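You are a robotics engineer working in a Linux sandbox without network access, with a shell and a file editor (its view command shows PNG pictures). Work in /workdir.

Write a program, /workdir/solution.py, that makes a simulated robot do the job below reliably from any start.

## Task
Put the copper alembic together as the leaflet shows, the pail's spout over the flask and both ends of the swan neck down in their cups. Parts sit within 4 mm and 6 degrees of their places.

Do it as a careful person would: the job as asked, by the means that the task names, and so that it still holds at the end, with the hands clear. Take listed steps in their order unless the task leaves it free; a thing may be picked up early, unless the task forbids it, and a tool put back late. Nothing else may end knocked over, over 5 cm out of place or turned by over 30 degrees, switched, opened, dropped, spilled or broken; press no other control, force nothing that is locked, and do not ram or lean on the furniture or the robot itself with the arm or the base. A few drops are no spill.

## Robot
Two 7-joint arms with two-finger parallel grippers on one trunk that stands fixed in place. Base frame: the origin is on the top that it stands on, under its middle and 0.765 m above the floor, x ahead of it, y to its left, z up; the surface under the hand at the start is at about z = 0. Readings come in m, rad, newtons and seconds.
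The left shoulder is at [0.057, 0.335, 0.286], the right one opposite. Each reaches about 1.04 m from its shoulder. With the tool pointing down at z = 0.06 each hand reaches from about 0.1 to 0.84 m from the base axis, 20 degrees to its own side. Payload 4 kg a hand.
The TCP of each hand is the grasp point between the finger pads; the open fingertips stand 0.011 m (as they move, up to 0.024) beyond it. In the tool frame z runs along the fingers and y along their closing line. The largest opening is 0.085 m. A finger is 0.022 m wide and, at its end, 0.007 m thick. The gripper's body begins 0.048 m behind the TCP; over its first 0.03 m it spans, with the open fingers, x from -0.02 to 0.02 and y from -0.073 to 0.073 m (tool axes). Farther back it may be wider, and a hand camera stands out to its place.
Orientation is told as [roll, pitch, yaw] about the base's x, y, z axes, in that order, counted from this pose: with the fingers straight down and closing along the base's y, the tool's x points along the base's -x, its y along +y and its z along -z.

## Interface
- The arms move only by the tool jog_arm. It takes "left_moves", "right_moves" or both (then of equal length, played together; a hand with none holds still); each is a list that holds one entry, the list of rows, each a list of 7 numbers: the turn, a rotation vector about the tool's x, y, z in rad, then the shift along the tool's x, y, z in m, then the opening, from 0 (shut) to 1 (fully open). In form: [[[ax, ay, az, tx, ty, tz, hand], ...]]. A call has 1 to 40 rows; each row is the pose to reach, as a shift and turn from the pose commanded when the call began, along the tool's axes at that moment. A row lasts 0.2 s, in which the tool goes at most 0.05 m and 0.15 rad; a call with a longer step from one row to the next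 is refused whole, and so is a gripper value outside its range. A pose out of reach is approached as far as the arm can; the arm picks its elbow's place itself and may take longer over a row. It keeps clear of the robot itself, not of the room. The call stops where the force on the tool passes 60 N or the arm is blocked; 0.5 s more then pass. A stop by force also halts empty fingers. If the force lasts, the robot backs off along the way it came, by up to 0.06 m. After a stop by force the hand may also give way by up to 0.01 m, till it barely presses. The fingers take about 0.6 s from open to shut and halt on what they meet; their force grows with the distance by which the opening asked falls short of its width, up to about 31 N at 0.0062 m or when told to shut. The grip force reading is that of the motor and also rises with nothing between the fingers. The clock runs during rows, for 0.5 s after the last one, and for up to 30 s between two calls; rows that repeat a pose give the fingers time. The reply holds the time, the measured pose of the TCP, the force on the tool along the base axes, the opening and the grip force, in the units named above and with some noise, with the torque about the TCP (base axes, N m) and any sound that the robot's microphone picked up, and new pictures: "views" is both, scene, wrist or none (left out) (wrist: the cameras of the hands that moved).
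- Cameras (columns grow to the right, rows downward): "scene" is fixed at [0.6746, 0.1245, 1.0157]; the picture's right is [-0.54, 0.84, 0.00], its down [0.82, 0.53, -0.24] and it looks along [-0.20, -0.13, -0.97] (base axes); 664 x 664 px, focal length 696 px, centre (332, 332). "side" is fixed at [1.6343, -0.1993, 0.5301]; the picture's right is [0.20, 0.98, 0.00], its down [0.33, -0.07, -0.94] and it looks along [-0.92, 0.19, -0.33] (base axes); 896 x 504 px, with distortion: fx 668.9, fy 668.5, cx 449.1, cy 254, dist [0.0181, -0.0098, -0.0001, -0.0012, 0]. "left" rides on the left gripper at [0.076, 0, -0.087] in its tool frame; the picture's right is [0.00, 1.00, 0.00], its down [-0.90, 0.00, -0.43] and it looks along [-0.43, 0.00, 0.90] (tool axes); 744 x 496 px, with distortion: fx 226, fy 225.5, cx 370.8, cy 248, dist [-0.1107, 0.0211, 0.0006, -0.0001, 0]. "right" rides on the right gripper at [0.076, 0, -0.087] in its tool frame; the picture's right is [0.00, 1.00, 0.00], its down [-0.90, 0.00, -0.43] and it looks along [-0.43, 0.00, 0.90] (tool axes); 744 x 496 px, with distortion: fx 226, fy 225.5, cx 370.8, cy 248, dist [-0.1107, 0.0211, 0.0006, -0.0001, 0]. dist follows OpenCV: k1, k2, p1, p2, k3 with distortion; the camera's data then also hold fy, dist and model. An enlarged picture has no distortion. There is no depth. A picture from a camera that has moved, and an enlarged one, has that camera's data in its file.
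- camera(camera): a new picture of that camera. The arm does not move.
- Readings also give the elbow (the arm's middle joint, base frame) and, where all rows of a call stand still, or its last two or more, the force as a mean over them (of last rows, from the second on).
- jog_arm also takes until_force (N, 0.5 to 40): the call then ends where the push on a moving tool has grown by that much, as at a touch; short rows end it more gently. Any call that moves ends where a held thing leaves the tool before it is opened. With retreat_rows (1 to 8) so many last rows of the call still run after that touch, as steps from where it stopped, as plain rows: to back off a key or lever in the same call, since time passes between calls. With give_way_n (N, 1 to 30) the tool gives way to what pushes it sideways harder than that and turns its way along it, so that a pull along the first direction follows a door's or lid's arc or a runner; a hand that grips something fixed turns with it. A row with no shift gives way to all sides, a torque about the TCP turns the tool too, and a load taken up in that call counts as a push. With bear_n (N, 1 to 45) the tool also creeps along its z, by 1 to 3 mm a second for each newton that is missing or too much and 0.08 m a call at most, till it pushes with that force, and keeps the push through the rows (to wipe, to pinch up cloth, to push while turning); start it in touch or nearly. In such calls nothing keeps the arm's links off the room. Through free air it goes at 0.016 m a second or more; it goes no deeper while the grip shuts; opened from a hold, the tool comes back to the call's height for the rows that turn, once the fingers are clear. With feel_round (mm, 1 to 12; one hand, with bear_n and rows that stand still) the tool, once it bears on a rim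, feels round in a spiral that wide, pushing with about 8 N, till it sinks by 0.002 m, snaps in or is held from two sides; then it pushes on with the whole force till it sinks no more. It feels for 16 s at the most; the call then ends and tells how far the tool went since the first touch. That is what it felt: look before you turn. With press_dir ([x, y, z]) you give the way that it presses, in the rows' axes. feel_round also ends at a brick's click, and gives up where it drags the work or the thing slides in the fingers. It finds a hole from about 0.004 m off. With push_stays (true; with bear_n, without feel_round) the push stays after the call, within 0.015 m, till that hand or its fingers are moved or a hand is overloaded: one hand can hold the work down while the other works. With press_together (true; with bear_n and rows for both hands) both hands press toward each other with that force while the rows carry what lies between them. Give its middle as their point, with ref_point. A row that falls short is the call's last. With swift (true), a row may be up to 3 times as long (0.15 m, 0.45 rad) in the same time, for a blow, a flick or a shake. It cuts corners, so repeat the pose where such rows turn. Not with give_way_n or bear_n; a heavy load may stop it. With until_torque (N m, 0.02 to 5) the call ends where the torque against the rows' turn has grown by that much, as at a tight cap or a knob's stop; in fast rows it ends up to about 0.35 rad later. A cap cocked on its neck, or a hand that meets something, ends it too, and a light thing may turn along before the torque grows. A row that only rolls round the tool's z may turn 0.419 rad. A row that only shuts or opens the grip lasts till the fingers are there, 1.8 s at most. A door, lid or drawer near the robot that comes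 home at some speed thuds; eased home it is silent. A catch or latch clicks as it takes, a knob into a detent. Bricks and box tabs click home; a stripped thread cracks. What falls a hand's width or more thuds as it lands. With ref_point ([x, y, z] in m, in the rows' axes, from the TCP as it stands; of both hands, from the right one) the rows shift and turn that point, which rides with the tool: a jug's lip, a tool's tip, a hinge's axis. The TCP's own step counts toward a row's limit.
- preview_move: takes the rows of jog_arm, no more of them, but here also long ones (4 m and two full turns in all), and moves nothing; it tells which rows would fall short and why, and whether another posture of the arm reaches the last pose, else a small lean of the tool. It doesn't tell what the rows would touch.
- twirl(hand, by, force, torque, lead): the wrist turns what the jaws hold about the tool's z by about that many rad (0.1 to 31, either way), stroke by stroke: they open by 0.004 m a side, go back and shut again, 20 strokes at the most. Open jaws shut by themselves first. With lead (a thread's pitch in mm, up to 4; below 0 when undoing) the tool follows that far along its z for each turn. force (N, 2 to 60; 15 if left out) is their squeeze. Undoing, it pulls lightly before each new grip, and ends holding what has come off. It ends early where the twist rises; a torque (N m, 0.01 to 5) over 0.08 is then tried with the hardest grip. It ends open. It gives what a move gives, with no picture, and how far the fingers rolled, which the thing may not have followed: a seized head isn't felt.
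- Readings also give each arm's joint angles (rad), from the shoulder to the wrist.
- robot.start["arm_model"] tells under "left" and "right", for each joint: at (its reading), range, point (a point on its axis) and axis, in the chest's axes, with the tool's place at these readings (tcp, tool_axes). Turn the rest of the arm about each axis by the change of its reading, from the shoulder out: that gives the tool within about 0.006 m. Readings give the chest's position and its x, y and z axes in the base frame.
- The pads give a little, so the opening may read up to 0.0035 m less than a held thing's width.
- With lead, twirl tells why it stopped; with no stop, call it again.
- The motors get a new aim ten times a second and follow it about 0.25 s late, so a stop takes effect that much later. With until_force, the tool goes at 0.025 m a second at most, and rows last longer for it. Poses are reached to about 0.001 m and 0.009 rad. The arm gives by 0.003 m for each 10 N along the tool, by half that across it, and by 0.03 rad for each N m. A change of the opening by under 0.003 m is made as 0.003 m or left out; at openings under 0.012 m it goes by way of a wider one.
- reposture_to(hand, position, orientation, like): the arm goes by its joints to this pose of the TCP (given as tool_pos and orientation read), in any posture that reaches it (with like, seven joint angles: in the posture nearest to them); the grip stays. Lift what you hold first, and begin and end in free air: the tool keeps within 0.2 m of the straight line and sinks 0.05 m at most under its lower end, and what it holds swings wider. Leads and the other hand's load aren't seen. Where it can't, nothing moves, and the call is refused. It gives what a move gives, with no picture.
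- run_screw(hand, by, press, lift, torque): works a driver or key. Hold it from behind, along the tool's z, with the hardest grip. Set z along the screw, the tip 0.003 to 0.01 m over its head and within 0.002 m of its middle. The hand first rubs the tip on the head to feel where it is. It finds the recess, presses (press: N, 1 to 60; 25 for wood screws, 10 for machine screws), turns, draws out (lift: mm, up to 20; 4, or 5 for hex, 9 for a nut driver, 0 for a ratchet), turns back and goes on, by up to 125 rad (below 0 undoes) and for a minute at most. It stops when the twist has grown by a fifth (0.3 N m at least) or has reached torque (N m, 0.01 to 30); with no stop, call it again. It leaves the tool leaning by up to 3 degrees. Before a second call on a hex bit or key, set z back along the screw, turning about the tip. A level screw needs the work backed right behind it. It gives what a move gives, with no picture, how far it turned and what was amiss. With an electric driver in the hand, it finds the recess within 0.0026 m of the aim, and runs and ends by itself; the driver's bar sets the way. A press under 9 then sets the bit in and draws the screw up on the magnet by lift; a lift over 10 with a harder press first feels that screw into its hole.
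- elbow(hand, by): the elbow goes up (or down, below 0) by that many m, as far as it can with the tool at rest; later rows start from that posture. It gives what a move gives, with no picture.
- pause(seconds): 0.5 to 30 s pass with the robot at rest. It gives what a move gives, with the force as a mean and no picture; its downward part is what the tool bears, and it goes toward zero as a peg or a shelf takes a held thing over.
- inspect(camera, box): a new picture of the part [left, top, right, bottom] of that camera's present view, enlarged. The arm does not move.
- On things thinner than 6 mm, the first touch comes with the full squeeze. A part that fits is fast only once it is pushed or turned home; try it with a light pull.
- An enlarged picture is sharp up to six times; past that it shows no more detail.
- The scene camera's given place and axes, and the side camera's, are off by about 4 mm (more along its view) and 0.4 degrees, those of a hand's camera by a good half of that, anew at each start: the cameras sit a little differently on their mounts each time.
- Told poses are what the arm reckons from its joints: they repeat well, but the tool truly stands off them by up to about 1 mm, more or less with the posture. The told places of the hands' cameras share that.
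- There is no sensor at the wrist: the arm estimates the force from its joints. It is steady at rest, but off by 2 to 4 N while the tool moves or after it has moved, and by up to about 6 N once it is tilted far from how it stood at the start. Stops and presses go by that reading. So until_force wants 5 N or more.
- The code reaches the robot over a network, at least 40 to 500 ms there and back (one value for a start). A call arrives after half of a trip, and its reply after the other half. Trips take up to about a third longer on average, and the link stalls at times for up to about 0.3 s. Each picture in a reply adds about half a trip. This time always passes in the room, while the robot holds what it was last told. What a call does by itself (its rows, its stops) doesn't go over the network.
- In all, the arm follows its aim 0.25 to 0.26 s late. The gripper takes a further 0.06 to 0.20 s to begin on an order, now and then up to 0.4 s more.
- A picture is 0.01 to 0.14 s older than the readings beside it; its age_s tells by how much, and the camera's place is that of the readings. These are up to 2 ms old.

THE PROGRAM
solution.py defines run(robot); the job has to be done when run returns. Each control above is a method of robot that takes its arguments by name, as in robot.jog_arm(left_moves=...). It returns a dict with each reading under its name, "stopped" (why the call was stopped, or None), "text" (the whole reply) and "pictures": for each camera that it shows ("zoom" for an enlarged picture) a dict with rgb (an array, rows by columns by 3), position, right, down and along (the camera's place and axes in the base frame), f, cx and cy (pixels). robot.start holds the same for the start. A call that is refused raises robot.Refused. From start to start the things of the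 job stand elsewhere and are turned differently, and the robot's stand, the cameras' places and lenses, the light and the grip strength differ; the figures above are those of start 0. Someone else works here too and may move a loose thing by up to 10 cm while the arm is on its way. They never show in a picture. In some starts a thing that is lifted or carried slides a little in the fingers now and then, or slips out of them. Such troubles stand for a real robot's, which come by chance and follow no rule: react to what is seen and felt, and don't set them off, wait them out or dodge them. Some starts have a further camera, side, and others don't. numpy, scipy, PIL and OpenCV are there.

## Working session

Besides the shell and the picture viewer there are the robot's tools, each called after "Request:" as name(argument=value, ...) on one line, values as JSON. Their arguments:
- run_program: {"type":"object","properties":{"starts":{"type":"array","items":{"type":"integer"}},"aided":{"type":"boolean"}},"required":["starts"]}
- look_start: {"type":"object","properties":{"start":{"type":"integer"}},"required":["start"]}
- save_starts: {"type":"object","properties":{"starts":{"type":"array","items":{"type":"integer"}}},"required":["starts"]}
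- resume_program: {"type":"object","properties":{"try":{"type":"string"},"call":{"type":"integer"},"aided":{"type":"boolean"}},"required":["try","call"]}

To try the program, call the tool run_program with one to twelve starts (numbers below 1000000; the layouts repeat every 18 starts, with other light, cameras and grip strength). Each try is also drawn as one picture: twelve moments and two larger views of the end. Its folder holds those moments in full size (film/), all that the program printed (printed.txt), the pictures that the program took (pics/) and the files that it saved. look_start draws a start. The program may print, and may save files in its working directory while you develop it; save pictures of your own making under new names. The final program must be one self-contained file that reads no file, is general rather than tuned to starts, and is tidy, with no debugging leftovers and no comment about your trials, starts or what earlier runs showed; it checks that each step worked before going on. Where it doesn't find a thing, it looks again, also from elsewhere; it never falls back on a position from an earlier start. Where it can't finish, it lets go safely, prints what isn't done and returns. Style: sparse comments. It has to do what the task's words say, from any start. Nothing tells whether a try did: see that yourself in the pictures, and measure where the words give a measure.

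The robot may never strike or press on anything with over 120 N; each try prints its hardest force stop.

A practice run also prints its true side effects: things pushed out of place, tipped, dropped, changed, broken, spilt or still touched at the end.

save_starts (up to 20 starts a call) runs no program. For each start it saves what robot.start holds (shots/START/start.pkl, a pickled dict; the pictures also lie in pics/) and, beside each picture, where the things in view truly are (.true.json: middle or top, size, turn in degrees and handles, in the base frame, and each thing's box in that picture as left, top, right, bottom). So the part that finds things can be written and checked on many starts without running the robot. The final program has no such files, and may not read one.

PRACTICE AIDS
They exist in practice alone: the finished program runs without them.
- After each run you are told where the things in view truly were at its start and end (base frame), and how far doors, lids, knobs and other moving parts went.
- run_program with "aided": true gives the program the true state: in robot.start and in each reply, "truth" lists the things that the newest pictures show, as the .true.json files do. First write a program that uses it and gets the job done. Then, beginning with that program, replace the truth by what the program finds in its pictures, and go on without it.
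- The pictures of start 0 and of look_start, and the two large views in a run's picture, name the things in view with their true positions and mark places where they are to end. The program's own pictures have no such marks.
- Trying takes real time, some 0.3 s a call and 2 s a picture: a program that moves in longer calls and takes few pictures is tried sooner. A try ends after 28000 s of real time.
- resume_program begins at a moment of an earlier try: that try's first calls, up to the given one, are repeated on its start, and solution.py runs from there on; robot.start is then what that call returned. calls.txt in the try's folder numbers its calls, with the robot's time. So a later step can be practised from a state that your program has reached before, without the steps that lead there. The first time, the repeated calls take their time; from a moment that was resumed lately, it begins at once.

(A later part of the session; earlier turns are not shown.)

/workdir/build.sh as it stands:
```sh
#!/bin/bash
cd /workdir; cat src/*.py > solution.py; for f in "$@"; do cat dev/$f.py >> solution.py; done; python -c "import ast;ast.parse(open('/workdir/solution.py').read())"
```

View /workdir/dev/o.png

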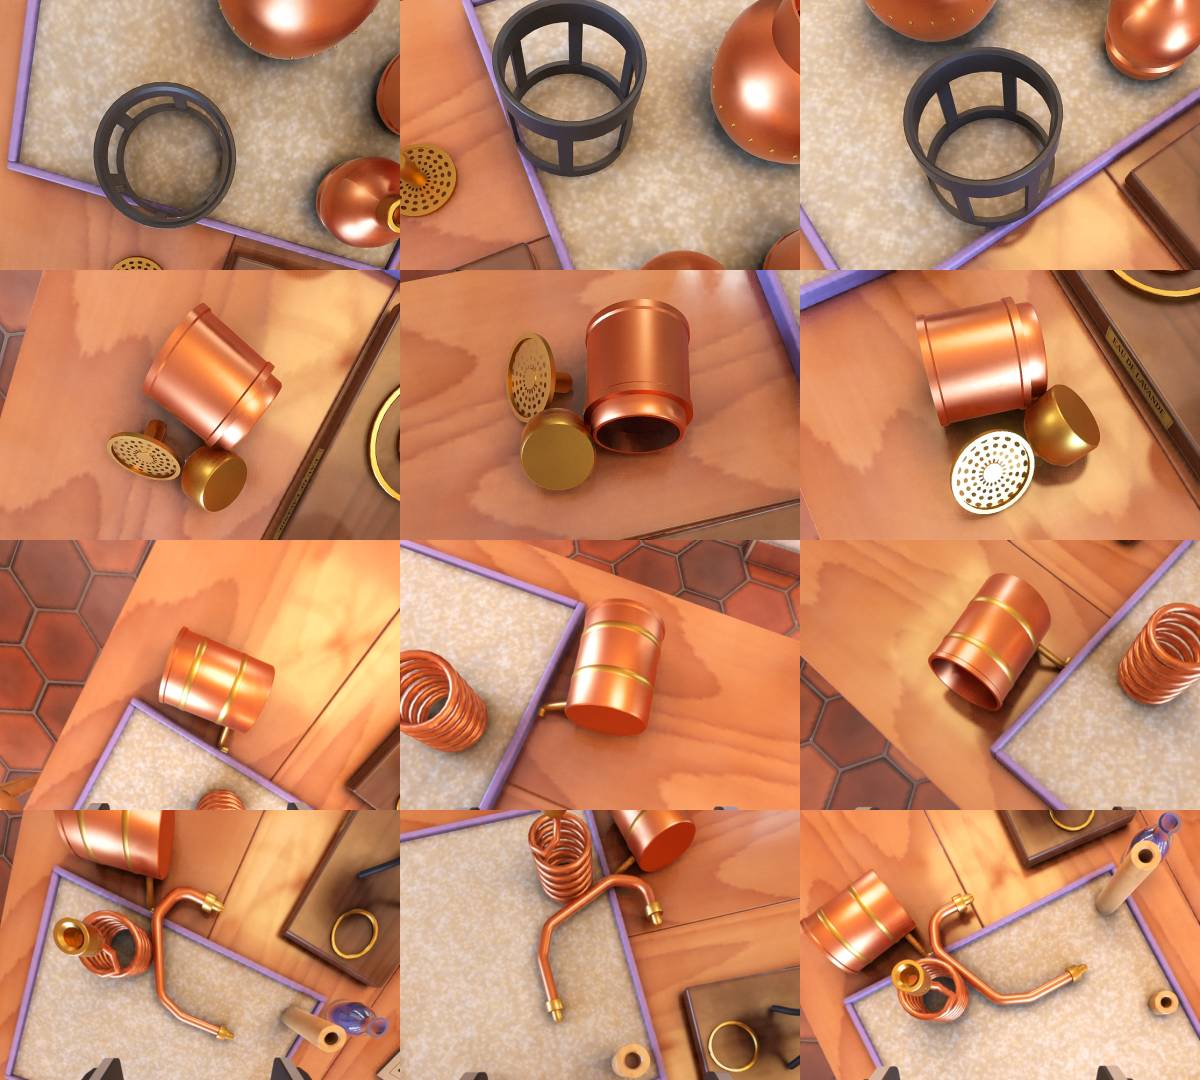

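```bash
cd /workdir && ./build.sh && wc -l src/*.py solution.py && cat src/00_head.py src/10_shapes.py src/20_parts.py
```

```text
    77 src/00_head.py
   146 src/10_shapes.py
   127 src/20_parts.py
   159 src/30_fit.py
   220 src/40_arm.py
    93 src/50_room.py
   149 src/60_find.py
   270 src/70_table.py
   415 src/80_job.py
  1656 solution.py
  3312 total
"""Builds the table alembic from its ten parts, in the order of the leaflet.

The parts are found and measured by laying models of their outlines over the pictures.
Grips and ways are chosen with a model of the hand and of what stands around it.
"""
from dataclasses import dataclass, replace
from functools import cache, cached_property

import cv2
import numpy as np
from scipy import ndimage
from scipy.spatial.transform import Rotation

MM = 0.001
UP = np.array([0.0, 0.0, 1.0])


def unit(v):
    return v / np.maximum(np.linalg.norm(v, axis=-1, keepdims=True), 1e-12)


def wrap(angle):
    return (angle + np.pi) % (2 * np.pi) - np.pi


def turn(vector):
    return Rotation.from_rotvec(vector).as_matrix()


def turn_of(matrix):
    return Rotation.from_matrix(matrix).as_rotvec()


def bearing(angle):
    return np.array([np.cos(angle), np.sin(angle), 0.0])


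class Pose:
    def __init__(self, p=(0, 0, 0), R=None):
        self.p = np.array(p, float)
        self.R = np.eye(3) if R is None else R

    def __matmul__(self, other):
        return Pose(self.out(other.p), self.R @ other.R)

    def inv(self):
        return Pose(-self.p @ self.R, self.R.T)

    def out(self, points):
        return np.asarray(points) @ self.R.T + self.p

    def into(self, points):
        return (np.asarray(points) - self.p) @ self.R

    def moved(self, shift):
        return Pose(self.p + shift, self.R)

    def spun(self, angle):
        return Pose(self.p, self.R @ turn(angle * UP))

    def toward(self, other, share):
        return Pose(self.p + share * (other.p - self.p), turn(share * turn_of(other.R @ self.R.T)) @ self.R)

    @property
    def yaw(self):
        return np.arctan2(self.R[1, 0], self.R[0, 0])

    @property
    def lean(self):
        return np.arccos(np.clip(self.R[2, 2], -1, 1))


def apart(a, b):
    """The distance and the angle between two poses."""
    return np.array([np.linalg.norm(a.p - b.p), np.arccos(np.clip((np.sum(a.R * b.R) - 1) / 2, -1, 1))])


# ---------------------------------------------------------------- shapes

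class Turned:
    """A solid of revolution. Its profile (radius, height in mm) runs counter-clockwise."""
    CELL, MARGIN = 0.2 * MM, 4 * MM

    def __init__(self, profile, creases=(), at=0.0, clear=False):
        self.profile = np.array(profile, float) * MM
        self.at = np.array([at * MM, 0, 0])
        self.clear = clear
        self.crease = np.array([corner in creases for corner in profile])
        self.side = np.roll(self.profile, -1, 0) - self.profile
        self.normal = unit(self.side[:, ::-1] * [1, -1])
        self.corner = np.array([0, self.profile[:, 1].min() - self.MARGIN])
        cells = (self.profile - self.corner) / self.CELL
        size = (cells.max(0) + self.MARGIN / self.CELL).astype(int)
        mask = np.zeros(size[::-1], np.uint8)
        cv2.fillPoly(mask, [np.round(cells * 16).astype(np.int32)], 1, shift=4)
        self.deep = ndimage.distance_transform_edt(mask) * self.CELL > 0.5 * MM

    def edges(self, eye, spacing):
        eye = eye - self.at
        points, tangents = [np.zeros((0, 3))], [np.zeros((0, 3))]
        for k, (r, z) in enumerate(self.profile):
            if r > 0:
                angle = np.linspace(0, 2 * np.pi, max(16, int(2 * np.pi * r / spacing)), False)
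                radial = np.stack([np.cos(angle), np.sin(angle), 0 * angle], 1)
                facing = [n[0] * (radial @ eye - r) + n[1] * (eye[2] - z) > 0
                          for n in self.normal[[k - 1, k]]]
                keep = (facing[0] | facing[1]) if self.crease[k] else (facing[0] ^ facing[1])
                points.append((radial * r + z * UP)[keep])
                tangents.append(np.cross(UP, radial)[keep])
            n, length = self.normal[k], np.linalg.norm(self.side[k])
            if n[0] > 0.05 and length > spacing:
                cosine = (r - n[1] * (eye[2] - z) / n[0]) / max(np.hypot(*eye[:2]), 1e-6)
                if abs(cosine) < 1:
                    count = int(length / spacing)
                    line = self.profile[k] + np.outer((np.arange(count) + 0.5) / count, self.side[k])
                    for sign in (-1, 1):
                        frame = np.array([bearing(np.arctan2(eye[1], eye[0]) + sign * np.arccos(cosine)), UP])
                        points.append(line @ frame)
                        tangents.append(np.tile(self.side[k] / length @ frame, (count, 1)))
        return np.vstack(points) + self.at, np.vstack(tangents)

    def hides(self, points, eye):
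        if self.clear:
            return np.zeros(len(points), bool)
        start, way = points - self.at, unit(eye - points)
        low, high = self.profile.min(0), self.profile.max(0)
        middle, radius = UP * (low[1] + high[1]) / 2, np.hypot(high[0], (high[1] - low[1]) / 2)
        nearest = np.sum((middle - start) * way, 1)
        near = np.linalg.norm(start + nearest[:, None] * way - middle, axis=1) < radius
        steps = nearest[near, None] + np.arange(-radius, radius, 0.9 * MM)
        ray = start[near, None] + steps[..., None] * way[near, None]
        column = np.minimum(np.hypot(ray[..., 0], ray[..., 1]) / self.CELL, self.deep.shape[1] - 1)
        row = np.clip((ray[..., 2] - self.corner[1]) / self.CELL, 0, self.deep.shape[0] - 1)
        ahead = (steps > 0) & (steps < np.linalg.norm(eye - points[near], axis=1)[:, None])
        near[near] = (self.deep[np.rint(row).astype(int), np.rint(column).astype(int)] & ahead).any(1)
        return near

    def skin(self, spacing):
        rings = []
        for corner, side in zip(self.profile, self.side):
            for share in np.linspace(0, 1, int(np.linalg.norm(side) / spacing) + 1, False):
                r, z = corner + share * side
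                angle = np.linspace(0, 2 * np.pi, int(2 * np.pi * r / spacing) + 1, False)
                rings.append(np.stack([r * np.cos(angle), r * np.sin(angle), z + 0 * angle], 1))
        return np.vstack(rings) + self.at


class Tube:
    """A round tube along a path (x, y, z in mm)."""

    def __init__(self, path, radius):
        path = np.array(path, float) * MM
        run = np.r_[0, np.cumsum(np.linalg.norm(np.diff(path, axis=0), axis=1))]
        stations = np.arange(0, run[-1], MM)
        self.core = np.stack([np.interp(stations, run, path[:, k]) for k in range(3)], 1)
        self.tangent = unit(np.gradient(self.core, axis=0))
        self.radius = radius * MM

    def edges(self, eye, spacing):
        every = max(1, int(round(spacing / MM)))
        core, tangent = self.core[::every], self.tangent[::every]
        across = np.cross(tangent, unit(eye - core))
        keep = np.linalg.norm(across, axis=1) > 0.25
        core, tangent, across = core[keep], tangent[keep], unit(across[keep]) * self.radius
        return np.vstack([core + across, core - across]), np.vstack([tangent, tangent])

    def hides(self, points, eye):
        way, core = unit(eye - points), self.core[::2]
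        along = way @ core.T - np.sum(way * points, 1)[:, None]
        apart = np.sum(points ** 2, 1)[:, None] + np.sum(core ** 2, 1) - 2 * points @ core.T
        return ((apart - along ** 2 < (0.85 * self.radius) ** 2) & (along > self.radius)).any(1)

    def skin(self, spacing):
        every = max(1, int(spacing / MM))
        return (self.core[::every, None] + unit(np.indices((3, 3, 3)).reshape(3, -1).T - 1.0) * self.radius).reshape(-1, 3)


class Block:
    """A box, given by its middle and half sizes in mm."""

    def __init__(self, middle, half, turned=(0, 0, 0)):
        self.pose = Pose(np.array(middle) * MM, turn(turned))
        self.half = np.array(half) * MM

    def edges(self, eye, spacing):
        eye = self.pose.into(eye)
        points, tangents = [np.zeros((0, 3))], [np.zeros((0, 3))]
        for a, b, c in ((0, 1, 2), (1, 2, 0), (2, 0, 1)):
            line = np.arange(spacing / 2 - self.half[a], self.half[a], spacing)
            for sb, sc in ((1, 1), (1, -1), (-1, 1), (-1, -1)):
                if (sb * eye[b] > self.half[b]) != (sc * eye[c] > self.half[c]):
                    edge = np.zeros((len(line), 3))
                    edge[:, a], edge[:, b], edge[:, c] = line, sb * self.half[b], sc * self.half[c]
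                    points.append(edge)
                    tangents.append(np.tile(np.eye(3)[a], (len(line), 1)))
        return self.pose.out(np.vstack(points)), np.vstack(tangents) @ self.pose.R.T

    def hides(self, points, eye):
        start = self.pose.into(points)
        way = self.pose.into(eye) - start + 1e-12
        half = self.half - 0.4 * MM
        a, b = (-half - start) / way, (half - start) / way
        return np.maximum(np.minimum(a, b).max(1), 0) < np.minimum(np.maximum(a, b).min(1), 1)

    def contains(self, points):
        return (np.abs(self.pose.into(points)) < self.half).all(1)

    def skin(self, spacing):
        lines = [np.linspace(-h, h, int(2 * h / spacing) + 2) for h in self.half]
        grid = np.stack(np.meshgrid(*lines), -1).reshape(-1, 3)
        return self.pose.out(grid[(np.abs(grid) > self.half - 1e-9).any(1)])


def hidden(points, eye, things):
    """Which of the points the things, pairs of pieces and pose, hide from the eye."""
    result = np.zeros(len(points), bool)
    for pieces, pose in things:
        local, local_eye = pose.into(points), pose.into(eye)
        for piece in pieces:
            result[~result] = piece.hides(local[~result], local_eye)
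    return result


def cup(top):
    return [(10, top - 0.5), (9.6, top), (7.5, top), (5.3, top - 2.2), (5.3, top - 12), (0, top - 12)]


def ring(inner, outer, low, high, at=0.0):
    profile = [(inner, low), (outer, low), (outer, high), (inner + 1.1, high), (inner, high - 1.1)]
    return Turned(profile, profile[2:], at)


def ferrule(at, tip):
    profile = [(0, 0), (2.8, 0), (4.5, 3), (4.5, 10), (7.5, 10), (7.5, 19), (0, 19)]
    return Turned([(r, z + tip) for r, z in profile], [(7.5, 19 + tip)], at)


def post(at, top):
    return Turned([(0, -4), (10.3, -4), (10.3, top), (0, top)], [(10.3, top)], at)


def helix(radius, low, high, turns):
    angle = np.linspace(0, 2 * np.pi * turns, 200)
    return list(zip(radius * np.cos(angle), radius * np.sin(angle), np.linspace(low, high, 200)))


INNER_RING, OUTER_RING = ring(20.7, 23.9, 18, 21.6, -68), ring(38.7, 43, 18, 22, -68)
SMALL_RING = ring(18.6, 21.9, 18, 21.8, 102)
DISH = Turned([(0, 88), (34, 88), (34, 98), (30.6, 98), (29.5, 97), (29.5, 92), (0, 92)], [(34, 98), (30.6, 98)], 44)
SPOUT = Tube([(29, 0, 14), (52, 0, 12.4), (55.5, 0, 11.2), (58, 0, 8), (58, 0, 4)], 2.6)
BARS = [Block((*(36 * bearing(a)[:2]), 26.5), (2, 4, 17.5), a * UP) for a in np.radians(range(0, 360, 60))]
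HELIX = Tube(helix(23, 2.5, 57, 5), 2.5)
LEAD = Tube([(23, 0, 57), (17.6, 12.2, 60.3), (4.4, 6.4, 62.2), (0, 0, 67), (0, 0, 84)], 2.5)
TRAY = [Block((side * 117, 0, 6.3), (2.4, 149.4, 6.3)) for side in (1, -1)] + [
    Block((0, side * 147, 6.3), (119.4, 2.4, 6.3)) for side in (1, -1)] + [Block((0, 0, 4), (116, 146, 4))]

SHAPES = dict(
    stand=[INNER_RING, OUTER_RING, SMALL_RING, DISH, Block((0, 0, 9), (130, 60, 9))],
    burner=[Turned([(0, 0), (18.5, 0), (20, 2), (20, 20), (16, 25), (7, 27), (7, 32), (2.8, 32), (2.8, 39), (0, 39)],
                   [(7, 32), (2.8, 39)])],
    brazier=[Turned([(35, 0), (37, 0), (38, 1), (38, 9), (35, 9)]),
             Turned([(34, 44), (38, 44), (38, 58), (35.7, 58), (34, 56.4)]), *BARS],
    boiler=[Turned([(0, 0), (30.5, 0), (33.5, 3), (33.5, 8), (39, 8), (45, 20), (47.5, 33), (46.3, 46), (39, 60),
                    (28, 68), (28, 88), (26.8, 88), (25.5, 86), (25.5, 66), (20, 66), (20, 10), (0, 10)],
                   [(28, 88), (26.8, 88), (20, 66)])],
    sieve=[Turned([(0, 0), (23.5, 0), (24.1, 0.6), (24.1, 3), (6, 3), (6, 27.8), (4.8, 29), (0, 29)], [(4.8, 29)])],
    column=[Turned([(0, 20), (21.5, 20), (21.5, 0), (23, 0), (25, 2), (25, 10), (29, 10), (29, 14), (28, 15), (28, 56),
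                    (29, 60), (26.8, 60), (25.4, 57.5), (25.4, 44), (0, 44)], [(21.5, 0), (29, 60), (26.8, 60)])],
    helmet=[Turned([(0, 0), (23, 0), (25, 2), (25, 10), (28, 10), (28, 12.5), (26.5, 14), (29.5, 20), (30, 28),
                    (27, 38), (18.5, 46), (10.5, 51), (9, 55), (10, 55)] + cup(68), cup(68)[2:4])],
    flask=[Turned([(0, 0), (16, 0), (18, 2), (18, 28), (15, 37), (8, 44), (8, 54), (9.5, 56), (7, 56), (7, 50), (0, 50)],
                  [(9.5, 56), (7, 56)])],
    pail=[Turned([(0, 0), (27.5, 0), (29, 1.5), (29, 72), (30, 75), (27.4, 75), (26.4, 72), (26.4, 3), (0, 3)],
                 [(30, 75), (27.4, 75)]), SPOUT],
    coil=[Turned([(0, 84), (8, 84), (10, 87)] + cup(105), cup(105)[2:4]), HELIX, LEAD],
    neck=[ferrule(-56, 64), ferrule(56, 0),
          Tube([(x, 0, z) for x, z in [(-56, 83), (-56, 97), (-54.6, 101.8), (-52, 107.5), (-45, 113.3), (-33, 118.5),
                                       (-27, 119.5), (-21, 118.6), (38, 93.6), (42.5, 90.9), (46.5, 85.7), (54.9, 67),
                                       (56, 62), (56, 19)]], 5.15)],
    rack=[post(-56, 74), post(56, 10)],
    tray=TRAY,
    second_tray=TRAY,
    leaflet=[Block((0, -19, 132.5), (211, 0.6, 152), (-0.511, 0, 0))])

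# The logarithms of red to green, of blue to green and of green.
COPPER, BRASS, FELT = (0.52, -0.37, 4.7), (0.31, -0.62, 4.95), (0.08, -0.05, 5.25)
TINTS = dict(stand=(0.33, -0.21, 4.6), tray=FELT, second_tray=FELT, leaflet=(0.1, -0.06, 5.25), boiler=COPPER,
             pail=COPPER, column=(0.53, -0.12, 4.45), helmet=COPPER, brazier=(0.13, -0.04, 4.45), sieve=BRASS,
             burner=BRASS, flask=(0.08, 0.11, 5.0), coil=COPPER, neck=COPPER)


@dataclass
class Part:
    """How a part is held and where it belongs. Lengths are in mm, heights over its foot."""
    base: str             # what it rests on
    seat: tuple           # its place in the frame of that
    socket: list          # the pieces of the base that receive it
    depth: float          # how far it sinks in
    width: float          # across the grip
    grip: float           # height of the middle of the grip
    floor: float          # the fingers stay above this
    holds: list           # where it can be taken when it has fallen over: width, distance from its middle, height
    mark: list = None     # the pieces that show how it is turned
    ways: int = 24        # in how many ways round it can be seated


PARTS = dict(
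    burner=Part("stand", (-68, 0, 18), [INNER_RING, OUTER_RING], 4, 40, 16, 8, [(40, 0, 12)]),
    brazier=Part("stand", (-68, 0, 18), [OUTER_RING], 4, 76, 47, 30, [(76, 0, 51)], BARS, 6),
    boiler=Part("brazier", (0, 0, 49), SHAPES["brazier"][:2], 9, 56, 78, 69, [(56, 0, 84)]),
    sieve=Part("boiler", (0, 0, 66), SHAPES["boiler"], 22, 12, 24, 8, [(12, 0, 20), (48, 0, 2)]),
    column=Part("boiler", (0, 0, 78), SHAPES["boiler"], 10, 57, 45, 20, [(57, 0, 36)]),
    helmet=Part("column", (0, 0, 50), SHAPES["column"], 10, 20, 61, 52, [(20, 0, 67), (60, 0, 27)]),
    flask=Part("stand", (102, 0, 18), [SMALL_RING], 4, 36, 21, 9, [(36, 0, 20)]),
    pail=Part("stand", (44, 0, 92), [DISH], 6, 59, 61, 30, [(59, 0, 46)], [SPOUT], 1),
    coil=Part("pail", (0, 0, 3), SHAPES["pail"][:1], 72, 20, 96, 80, [(20, 0, 98), (51, 0, 38)], [LEAD], 1),
    neck=Part("coil", (-56, 0, 95), SHAPES["coil"][:1], 10, 10, 106, 90, [(10, 56, 44), (10, -56, 93)], SHAPES["neck"], 1))
FALLEN = 0.6


@cache
def skin(name, spacing):
    return np.vstack([piece.skin(spacing) for piece in SHAPES[name]])


def height_of(name):
    return skin(name, 8 * MM)[:, 2].max()


def middle_of(name):
    return height_of(name) / 2 * UP


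def body_of(name):
    """The pieces of a thing that look the same however it is turned, or all of them."""
    return [piece for piece in SHAPES[name] if piece not in (SPOUT, LEAD, *BARS)]


def stances(name, R, angles):
    """Poses in which a thing rests on a level top over the origin: with that attitude, turned by each angle."""
    lowest = min((piece.skin(2 * MM) @ R[2]).min() for piece in body_of(name))
    first = Pose([*-(R @ middle_of(name))[:2], -lowest], R)
    return [Pose().spun(angle) @ first for angle in angles]


def size_of(name):
    """How far a thing reaches from its middle."""
    return np.linalg.norm(skin(name, 8 * MM) - middle_of(name), axis=1).max()
```

```bash
cd /workdir && cat src/30_fit.py src/40_arm.py
```

```text
# ---------------------------------------------------------------- measuring in pictures

class View:
    """A picture with its camera, and the things that may stand in its way."""

    def __init__(self, picture, camera=None, screens=()):
        axes = np.stack([picture["right"], picture["down"], picture["along"]], 1)
        self.camera = camera or Pose(picture["position"], Rotation.from_matrix(axes).as_matrix())
        self.focal = np.array([picture["f"], picture.get("fy", picture["f"])])
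        self.centre = np.array([picture["cx"], picture["cy"]]) - 0.5
        self.dist = picture.get("dist", np.zeros(5))
        self.rgb = picture["rgb"]
        self.size = np.array(self.rgb.shape[1::-1])
        self.screens = list(screens)
        self.softened = {}

    def project(self, points):
        local = self.camera.into(points)
        flat = local[..., :2] / np.maximum(local[..., 2:], 1e-3)
        square = np.minimum(np.sum(flat ** 2, -1, keepdims=True), 9)
        return flat * (1 + self.dist[0] * square + self.dist[1] * square ** 2) * self.focal + self.centre

    def shows(self, pixels, margin=2):
        return np.all((pixels > margin) & (pixels < self.size - 1 - margin), -1)

    def scale(self, point):
        """Pixels to the metre around a point."""
        return self.focal[0] / max(self.camera.into(point)[2], 0.02)

    def axes(self, point):
        """Two directions across the line of sight to a point, and that line, as columns."""
        return np.linalg.svd([point - self.camera.p])[2][::-1].T

    def sample(self, pixels, blur=0.7):
        blur = max(0.7, round(blur * 2) / 2)
        if blur not in self.softened:
            self.softened[blur] = cv2.GaussianBlur(np.sqrt(self.rgb.astype(np.float32) + 20) * 22, (0, 0), blur)
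        return cv2.remap(self.softened[blur], pixels.astype(np.float32), None, cv2.INTER_LINEAR,
                         borderMode=cv2.BORDER_REPLICATE)


def outline(view, pieces, pose, spacing, whole=None):
    """The visible edge points of a thing, in its own frame, and their normals in the picture."""
    eye = pose.into(view.camera.p)
    points, tangents = (np.vstack(x) for x in zip(*(piece.edges(eye, spacing) for piece in pieces)))
    total = len(points)
    keep = view.shows(view.project(pose.out(points)), 4)
    keep[keep] = ~hidden(pose.out(points[keep]), view.camera.p, [(whole or pieces, pose)])
    total -= np.sum(view.shows(view.project(pose.out(points)), 4) & ~keep)
    keep[keep] = ~hidden(pose.out(points[keep]), view.camera.p, view.screens)
    points, tangents = points[keep], tangents[keep]
    along = view.project(pose.out(points + tangents * 0.1 * MM)) - view.project(pose.out(points))
    return points, unit(along[:, ::-1] * [1, -1]), len(points) / max(total, 1)


def slopes(view, pixels, normals, reach, blur):
    """How sharply the colour changes along each normal, at whole pixels within the reach."""
    steps = np.arange(-reach - 1, reach + 2)
    colours = view.sample(pixels[:, None] + steps[:, None] * normals[:, None], blur)
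    return np.linalg.norm(colours[:, 2:] - colours[:, :-2], axis=2) / 2


def agreement(view, pixels, normals, blur):
    """From 1 where an edge runs along the outline to -1 where one crosses it."""
    across, along = (np.linalg.norm(view.sample(pixels + way, blur) - view.sample(pixels - way, blur), axis=2)
                     for way in (normals, normals[:, ::-1] * [1, -1]))
    return (across - along) / (across + along + 16 / blur)


@dataclass
class Fit:
    pose: Pose
    match: float = 0.0   # share of the visible outline that lies on an edge
    seen: float = 0.0    # share of the outline that is in view
    agreement: float = 0.0

    @property
    def evidence(self):
        return self.match + self.agreement


def slide(view, pieces, pose, reach, axes=None):
    """Tries the thing at shifts within the reach, level unless axes are given; gives the best."""
    points, normals, _ = outline(view, pieces, pose, 2 * MM)
    if len(points) < 12:
        return pose
    points = pose.out(points)
    axes = np.eye(3)[:2] if axes is None else np.array(axes)
    scale = view.scale(points.mean(0))
    step = max(reach / 14, 0.7 / scale, 0.3 * MM)
    line = np.arange(-np.ceil(reach / step), np.ceil(reach / step) + 1) * step
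    shifts = np.stack(np.meshgrid(*[line] * len(axes)), -1).reshape(-1, len(axes))
    shifts = shifts[np.linalg.norm(shifts, axis=1) <= reach + step / 2] @ axes
    score = agreement(view, view.project(points + shifts[:, None]), normals, max(0.7, 0.5 * step * scale))
    return pose.moved(shifts[np.argmax(score.mean(1))])


def swivel(views, marks, pieces, pose, angles):
    """Turns a standing thing by that one of the angles at which its marks lie best on the edges."""
    def merit(pose):
        total = 0.0
        for view in views:
            points, normals, _ = outline(view, marks, pose, 2 * MM, pieces)
            if len(points):
                blur = max(0.7, 0.8 * MM * view.scale(pose.p))
                total += np.sum(agreement(view, view.project(pose.out(points))[None], normals, blur) - 0.1)
        return total

    return max((pose.spun(angle) for angle in angles), key=merit)


def refine(views, pieces, pose, freedom, windows=(1.5, 1.0, 0.6, 0.45), pivot=(0, 0, 0), axes=np.eye(3)):
    """Pulls the outline onto the edges. Freedom: how far it may shift (m) and turn (rad), by axis."""
    origin, freedom = pose, np.maximum(freedom, 1e-6)
    offset = np.zeros(6)

    def placed(offset):
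        R = turn(axes @ offset[3:]) @ origin.R
        return Pose(origin.out(pivot) + axes @ offset[:3] - R @ pivot, R)

    for window in windows:
        rows, misses, weights, hits, seen, runs = [], [], [], [], [], []
        for view in views:
            scale = view.scale(pose.out(pivot))
            points, normals, share = outline(view, pieces, pose, max(MM, 3 / scale))
            seen.append(share)
            if len(points) < 12:
                continue
            pixels = view.project(pose.out(points))
            reach = int(max(2.0, window * MM * scale)) + 1
            slope = slopes(view, pixels, normals, reach, max(0.7, 0.12 * MM * scale))
            steps = np.arange(1 - reach, reach)
            peaks = (slope[:, 1:-1] >= slope[:, :-2]) & (slope[:, 1:-1] > slope[:, 2:])
            merit = peaks * np.sqrt(slope[:, 1:-1]) * np.exp(-(steps / reach) ** 2)
            best = merit.argmax(1)
            a, b, c = (slope[np.arange(len(best)), best + k] for k in range(3))
            miss = steps[best] + np.clip(0.5 * (a - c) / np.minimum(a - 2 * b + c, -1e-6), -0.5, 0.5)
            strength = (merit.max(1) > 0) * b ** 2 / (b ** 2 + 16)
            rates = [np.sum((view.project(placed(offset + d).out(points)) - pixels) * normals, 1) / 1e-5
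                     for d in np.eye(6) * 1e-5]
            tolerance = max(0.8, 0.3 * MM * scale)
            rows.append(np.stack(rates, 1) / tolerance)
            misses.append(miss / tolerance)
            weights.append(strength)
            hits.append((strength > 0.25) & (np.abs(miss) < tolerance))
            runs.append(agreement(view, pixels[None], normals, max(0.7, 0.2 * MM * scale))[0])
        if not rows:
            return Fit(pose)
        rows, misses, weights = np.vstack(rows), np.concatenate(misses), np.concatenate(weights)
        change = np.zeros(6)
        for softness in (3 * window, 2 * window, 1.5 * window, 1.5 * window):
            weight = 0.2 * weights / (1 + ((misses - rows @ change) / softness) ** 2) ** 2
            change = np.linalg.solve((rows.T * weight) @ rows + np.diag(freedom ** -2),
                                     (rows.T * weight) @ misses - offset / freedom ** 2)
        offset = offset + change
        pose = placed(offset)
    return Fit(pose, float(np.concatenate(hits).mean()), max(seen), float(np.concatenate(runs).mean()))


# ---------------------------------------------------------------- the arms

OPEN = 0.085
TOLD_ZERO = np.diag([-1.0, 1.0, -1.0])
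FINGERS_DOWN = np.diag([1.0, -1.0, -1.0])
UPPER_ARM, FOREARM, WRIST = 0.4208, 0.3143, 0.3097


class Trouble(Exception):
    """A step did not work out."""


class NoWay(Trouble):
    """An arm cannot get there, and has not moved."""


def attitude(heading, tilt=0.0):
    """Fingers down and the camera toward the heading; the tilt swings the fingertips that way."""
    return turn(heading * UP) @ turn([0, -tilt, 0]) @ FINGERS_DOWN


def fingertip(width):
    """How far the fingertips stand beyond the TCP at this opening."""
    return np.sqrt(0.0575 ** 2 - (width / 2 - 0.0057) ** 2) - 0.0328


def fingers(width):
    def link(side, start, end, broad, thick):
        (y, z), (dy, dz) = np.add(start, end) / 2, np.subtract(end, start)
        return Block((0, side * y, z), (broad, thick, np.hypot(dy, dz) / 2), (-side * np.arctan2(dy, dz), 0, 0))

    half, tip = width / 2 / MM, fingertip(width) / MM
    return [Block((0, 0, -87), (19, 37, 25))] + [link(side, *shape) for side in (1, -1) for shape in (
        ((half + 3.4, tip - 38), (half + 3.4, tip), 11, 3.4),
        ((half + 10, tip - 40), (half + 9, tip - 8), 7.5, 3),
        ((half + 2, tip - 45), (half + 26, tip - 51), 13.5, 6),
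        ((13, -77), (half + 8, tip - 46), 19.5, 6),
        ((58 + 0.12 * half, -68 - 0.53 * half), (half + 25, tip - 46), 13.5, 6.5))]


HAND_BODY = np.vstack([piece.skin(14 * MM) for piece in (
    Turned([(0, -200), (45, -200), (40, -150), (38, -100), (0, -100)]), Block((70, 0, -114), (33, 15, 21)),
    Block((-47, 0, -117), (13, 16, 22)), Block((55, 0, -185), (25, 45, 15)))])


@cache
def hand_points(width):
    pieces = fingers(width)
    return np.vstack([HAND_BODY] + [piece.skin(7 * MM if piece.half[1] < 4 * MM else 14 * MM) for piece in pieces])


def pad_edges(width):
    """The edges of the finger pads that the hand's own camera sees."""
    lines = np.array([[(11, 1.75, -36), (11, 1.75, -8)], [(11, 6.8, -36), (11, 6.8, -8)],
                      [(-11, 0.2, -36), (-11, 0.2, -8)], [(11, 2.3, -37.9), (11, 6.4, -37.9)],
                      [(-4, 0.25, 0), (4, 0.25, 0)], [(9, 1.7, -0.6), (9, 5.8, -0.6)]])
    lines = lines + np.array([0, width / 2, fingertip(width)]) / MM
    return [Tube(line * [1, side, 1], 0) for line in lines for side in (1, -1)]


class Arm:
    def __init__(self, robot, side):
        self.robot, self.side = robot, side
        self.sign = 1 if side == "left" else -1
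        self.shoulder = np.array([0.06, 0.33 * self.sign, 0.286])
        self.rest = Pose((0.27, 0.3 * self.sign, 0.38),
                         turn(-0.35 * self.sign * bearing(0.6 * self.sign)) @ attitude(0.6 * self.sign))
        self.partner = np.linspace(self.rest.out(-WRIST * UP), self.rest.p, 7) * [1, -1, 1]
        self.opening = OPEN
        self.read(robot.start)
        self.aim = self.pose
        self.whole = robot.start["pictures"][side]
        self.lens = self.pose.inv() @ View(self.whole).camera

    def read(self, reply):
        def told(name):
            return np.array(reply[f"{self.side}_{name}"])

        self.pose = Pose(told("tool_pos"), Rotation.from_euler("xyz", told("orientation")).as_matrix() @ TOLD_ZERO)
        self.width, self.force = float(told("gripper_width")), told("wrist_force")
        self.joints = told("joint angles")

    def posture(self, pose):
        """The joint angles with the elbow up and the middle line of the links; None if out of easy reach
        or too near the other arm at its rest."""
        wrist = pose.p - WRIST * pose.R[:, 2]
        x, y, z = wrist - self.shoulder
        span, out, azimuth = np.linalg.norm([x, y, z]), np.hypot(x, y), np.arctan2(y, x)
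        if not (0.27 < span < 0.728 and out > 0.12 and x > -0.1 and wrist[2] < 0.77):
            return None
        bend = np.arccos((span ** 2 - UPPER_ARM ** 2 - FOREARM ** 2) / (2 * UPPER_ARM * FOREARM))
        droop = np.arctan2(out, z) - np.arctan2(FOREARM * np.sin(bend), UPPER_ARM + FOREARM * np.cos(bend))
        along = bearing(azimuth) * np.sin(droop + bend) + UP * np.cos(droop + bend)
        across = bearing(azimuth + np.pi / 2)
        m = np.array([np.cross(across, along), across, along]) @ pose.R
        joints = np.array([-azimuth, droop, 0, bend, np.arctan2(m[1, 2], m[0, 2]), np.arccos(m[2, 2]),
                           np.arctan2(-m[2, 1], m[2, 0])]) * [self.sign, 1, 1, 1, self.sign, 1, self.sign]
        if not (0.25 < joints[5] < 1.95 and abs(joints[4]) < 2.0 and abs(joints[6]) < 2.7):
            return None
        line = np.vstack([np.linspace(wrist - FOREARM * along, wrist, 9), np.linspace(wrist, pose.p, 10)[1:]])
        return (joints, line[:12]) if np.linalg.norm(line[:, None] - self.partner, axis=2).min() > 0.21 else None

    def line(self, start, goal, shares):
        """Poses between two others; the hand turns the way round that its wrist allows."""
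        ends = []
        for pose in (start, goal):
            swing = unit(np.cross(-UP, pose.R[:, 2])) * np.arccos(np.clip(-pose.R[2, 2], -1, 1))
            outward = np.arctan2(*(pose.p - self.shoulder)[1::-1])
            heading = outward + wrap(Pose(R=turn(-swing) @ pose.R).yaw - outward)
            ends.append(np.r_[pose.p, turn(-heading * UP) @ swing, heading])
        return [Pose(x[:3], turn(x[6] * UP) @ turn(x[3:6]) @ FINGERS_DOWN)
                for x in ends[0] + np.outer(shares, ends[1] - ends[0])]

    def jog(self, poses, **stops):
        """Goes through the poses, one to a row. Tells whether it got to the end."""
        for first in range(0, len(poses), 40):
            start, chunk = self.aim, poses[first:first + 40]
            rows = [[float(x) for x in (*turn_of(step.R), *step.p, self.opening / OPEN)]
                    for step in (start.inv() @ pose for pose in chunk)]
            reply = self.robot.jog_arm(**{f"{self.side}_moves": [rows]}, views="none", **stops)
            self.read(reply)
            self.aim, way = chunk[-1], chunk[-1].p - start.p
            halted = reply["stopped"] or "out of reach" in reply["text"]
            if "on the row's line" in str(halted):
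                self.aim = start.toward(self.aim, (self.pose.p - start.p) @ way / (way @ way))
            elif halted:
                self.aim = self.pose
            if halted or max(apart(self.pose, self.aim) / [8 * MM, 0.05]) > 1:
                return False
        return True

    def paced(self, poses, step):
        """Rows along a chain of poses, easing in and out."""
        times = np.cumsum([0] + [max(apart(a, b) / [step, 0.12]) + 1e-6 for a, b in zip(poses, poses[1:])])
        share = np.linspace(0, 1, int(1.5 * times[-1]) + 3)[1:]
        places = np.interp((3 - 2 * share) * share ** 2 * times[-1], times, np.arange(len(poses))) - 1e-9
        return [poses[int(at)].toward(poses[int(at) + 1], at % 1) for at in places]

    def go(self, *goals, step=0.03, **stops):
        """Straight to each goal in turn."""
        legs = zip((self.aim, *goals), goals)
        return self.jog([row for a, b in legs for row in self.paced(self.line(a, b, np.linspace(0, 1, 9)), step)], **stops)

    def follow(self, legs, step):
        """Goes up, across and down. The elbow drifts as the arm moves, so a long way is made in stages."""
        rise, across, descent = legs
        count = int(max(sum(map(apart, across, across[1:])) / [0.4, 1.3])) + 1
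        cuts = np.linspace(0, len(across) - 1, count + 1).astype(int)
        stages = [[across[first:last + 1]] for first, last in zip(cuts, cuts[1:])]
        stages[0].insert(0, rise)
        stages[-1].append(descent)
        for stage in stages:
            if not self.jog([row for leg in stage if max(apart(leg[0], leg[-1])) > 0.3 * MM for row in self.paced(leg, step)]):
                raise Trouble(f"the {self.side} arm was stopped on its way")
            self.straighten()

    def grip(self, opening):
        self.opening = min(opening, OPEN)
        self.jog([self.aim] * 3)

    def withdraw(self, shift):
        """Eases the fingers off what they hold, draws back and opens."""
        if self.opening == 0:
            self.grip(self.width + 7 * MM)
        self.go(self.aim.moved(shift))
        self.grip(OPEN)

    def straighten(self, step=0.5):
        """Brings the elbow back up, where the plans expect it, in steps so small that the tool hardly strays.
        This also clears what error the relative moves have gathered."""
        posture, goal = self.posture(self.aim), self.aim
        if posture is None:
            return
        drift = np.abs(posture[0] - self.joints).max()
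        for left in range(int(drift / step) + (drift > 0.35 or apart(self.pose, goal)[0] > 1.6 * MM), 0, -1):
            try:
                self.read(self.robot.reposture_to(
                    hand=self.side, position=goal.p.tolist(), like=(self.joints + (posture[0] - self.joints) / left).tolist(),
                    orientation=Rotation.from_matrix(goal.R @ TOLD_ZERO).as_euler("xyz").tolist()))
            except self.robot.Refused:
                return

    def unwind(self):
        """From any start to the rest pose: up, in toward the shoulder, and the camera to the outside."""
        start = self.pose
        high = np.r_[start.p[:2], max(start.p[2], self.rest.p[2] - 0.02)]
        for goal in (high, self.rest.p):
            self.jog(self.paced([self.aim, Pose(goal, self.aim.R)], 0.03))
        twist = -self.sign * self.joints[6]
        self.jog([self.aim @ Pose(R=turn(twist * share * UP)) for share in np.linspace(0, 1, 16)[1:]])
        self.go(self.rest)
        self.straighten(np.inf)

    def overview(self):
        picture = self.robot.camera(camera=self.side)["pictures"][self.side]
        return View(picture, self.pose @ self.lens, [(fingers(self.width), self.pose)])

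    def view(self, points, screens=()):
        """An enlarged picture from the hand's camera that takes in the points."""
        camera = self.pose @ self.lens
        whole = View(self.whole, camera)
        pixels = np.clip(whole.project(points), 0, whole.size)
        middle = (pixels.min(0) + pixels.max(0)) / 2
        half = np.maximum(np.ptp(pixels, axis=0) / 2 + 8, whole.size / 12)
        box = np.clip([middle - half, middle + half], 0, whole.size).astype(int).ravel().tolist()
        picture = self.robot.inspect(camera=self.side, box=box)["pictures"]["zoom"]
        return View(picture, camera, [(fingers(self.width), self.pose), *screens])

    def calibrate(self):
        """Finds how the camera really sits on the hand, from where it sees the finger pads."""
        edges = pad_edges(self.width)
        view = self.view(self.pose.out(np.vstack([edge.core for edge in edges]) * [2, 1.2, 1]))
        view.screens, view.camera = [], self.lens
        pose = slide(view, edges, slide(view, edges, Pose(), 15 * MM, np.eye(3)), 3 * MM, np.eye(3))
        fit = refine([view], edges, pose, [3 * MM] * 3 + [0.004] * 3, (0.8, 0.6, 0.4))
        if fit.evidence > 1:
            self.lens = fit.pose.inv() @ self.lens
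        return fit
```

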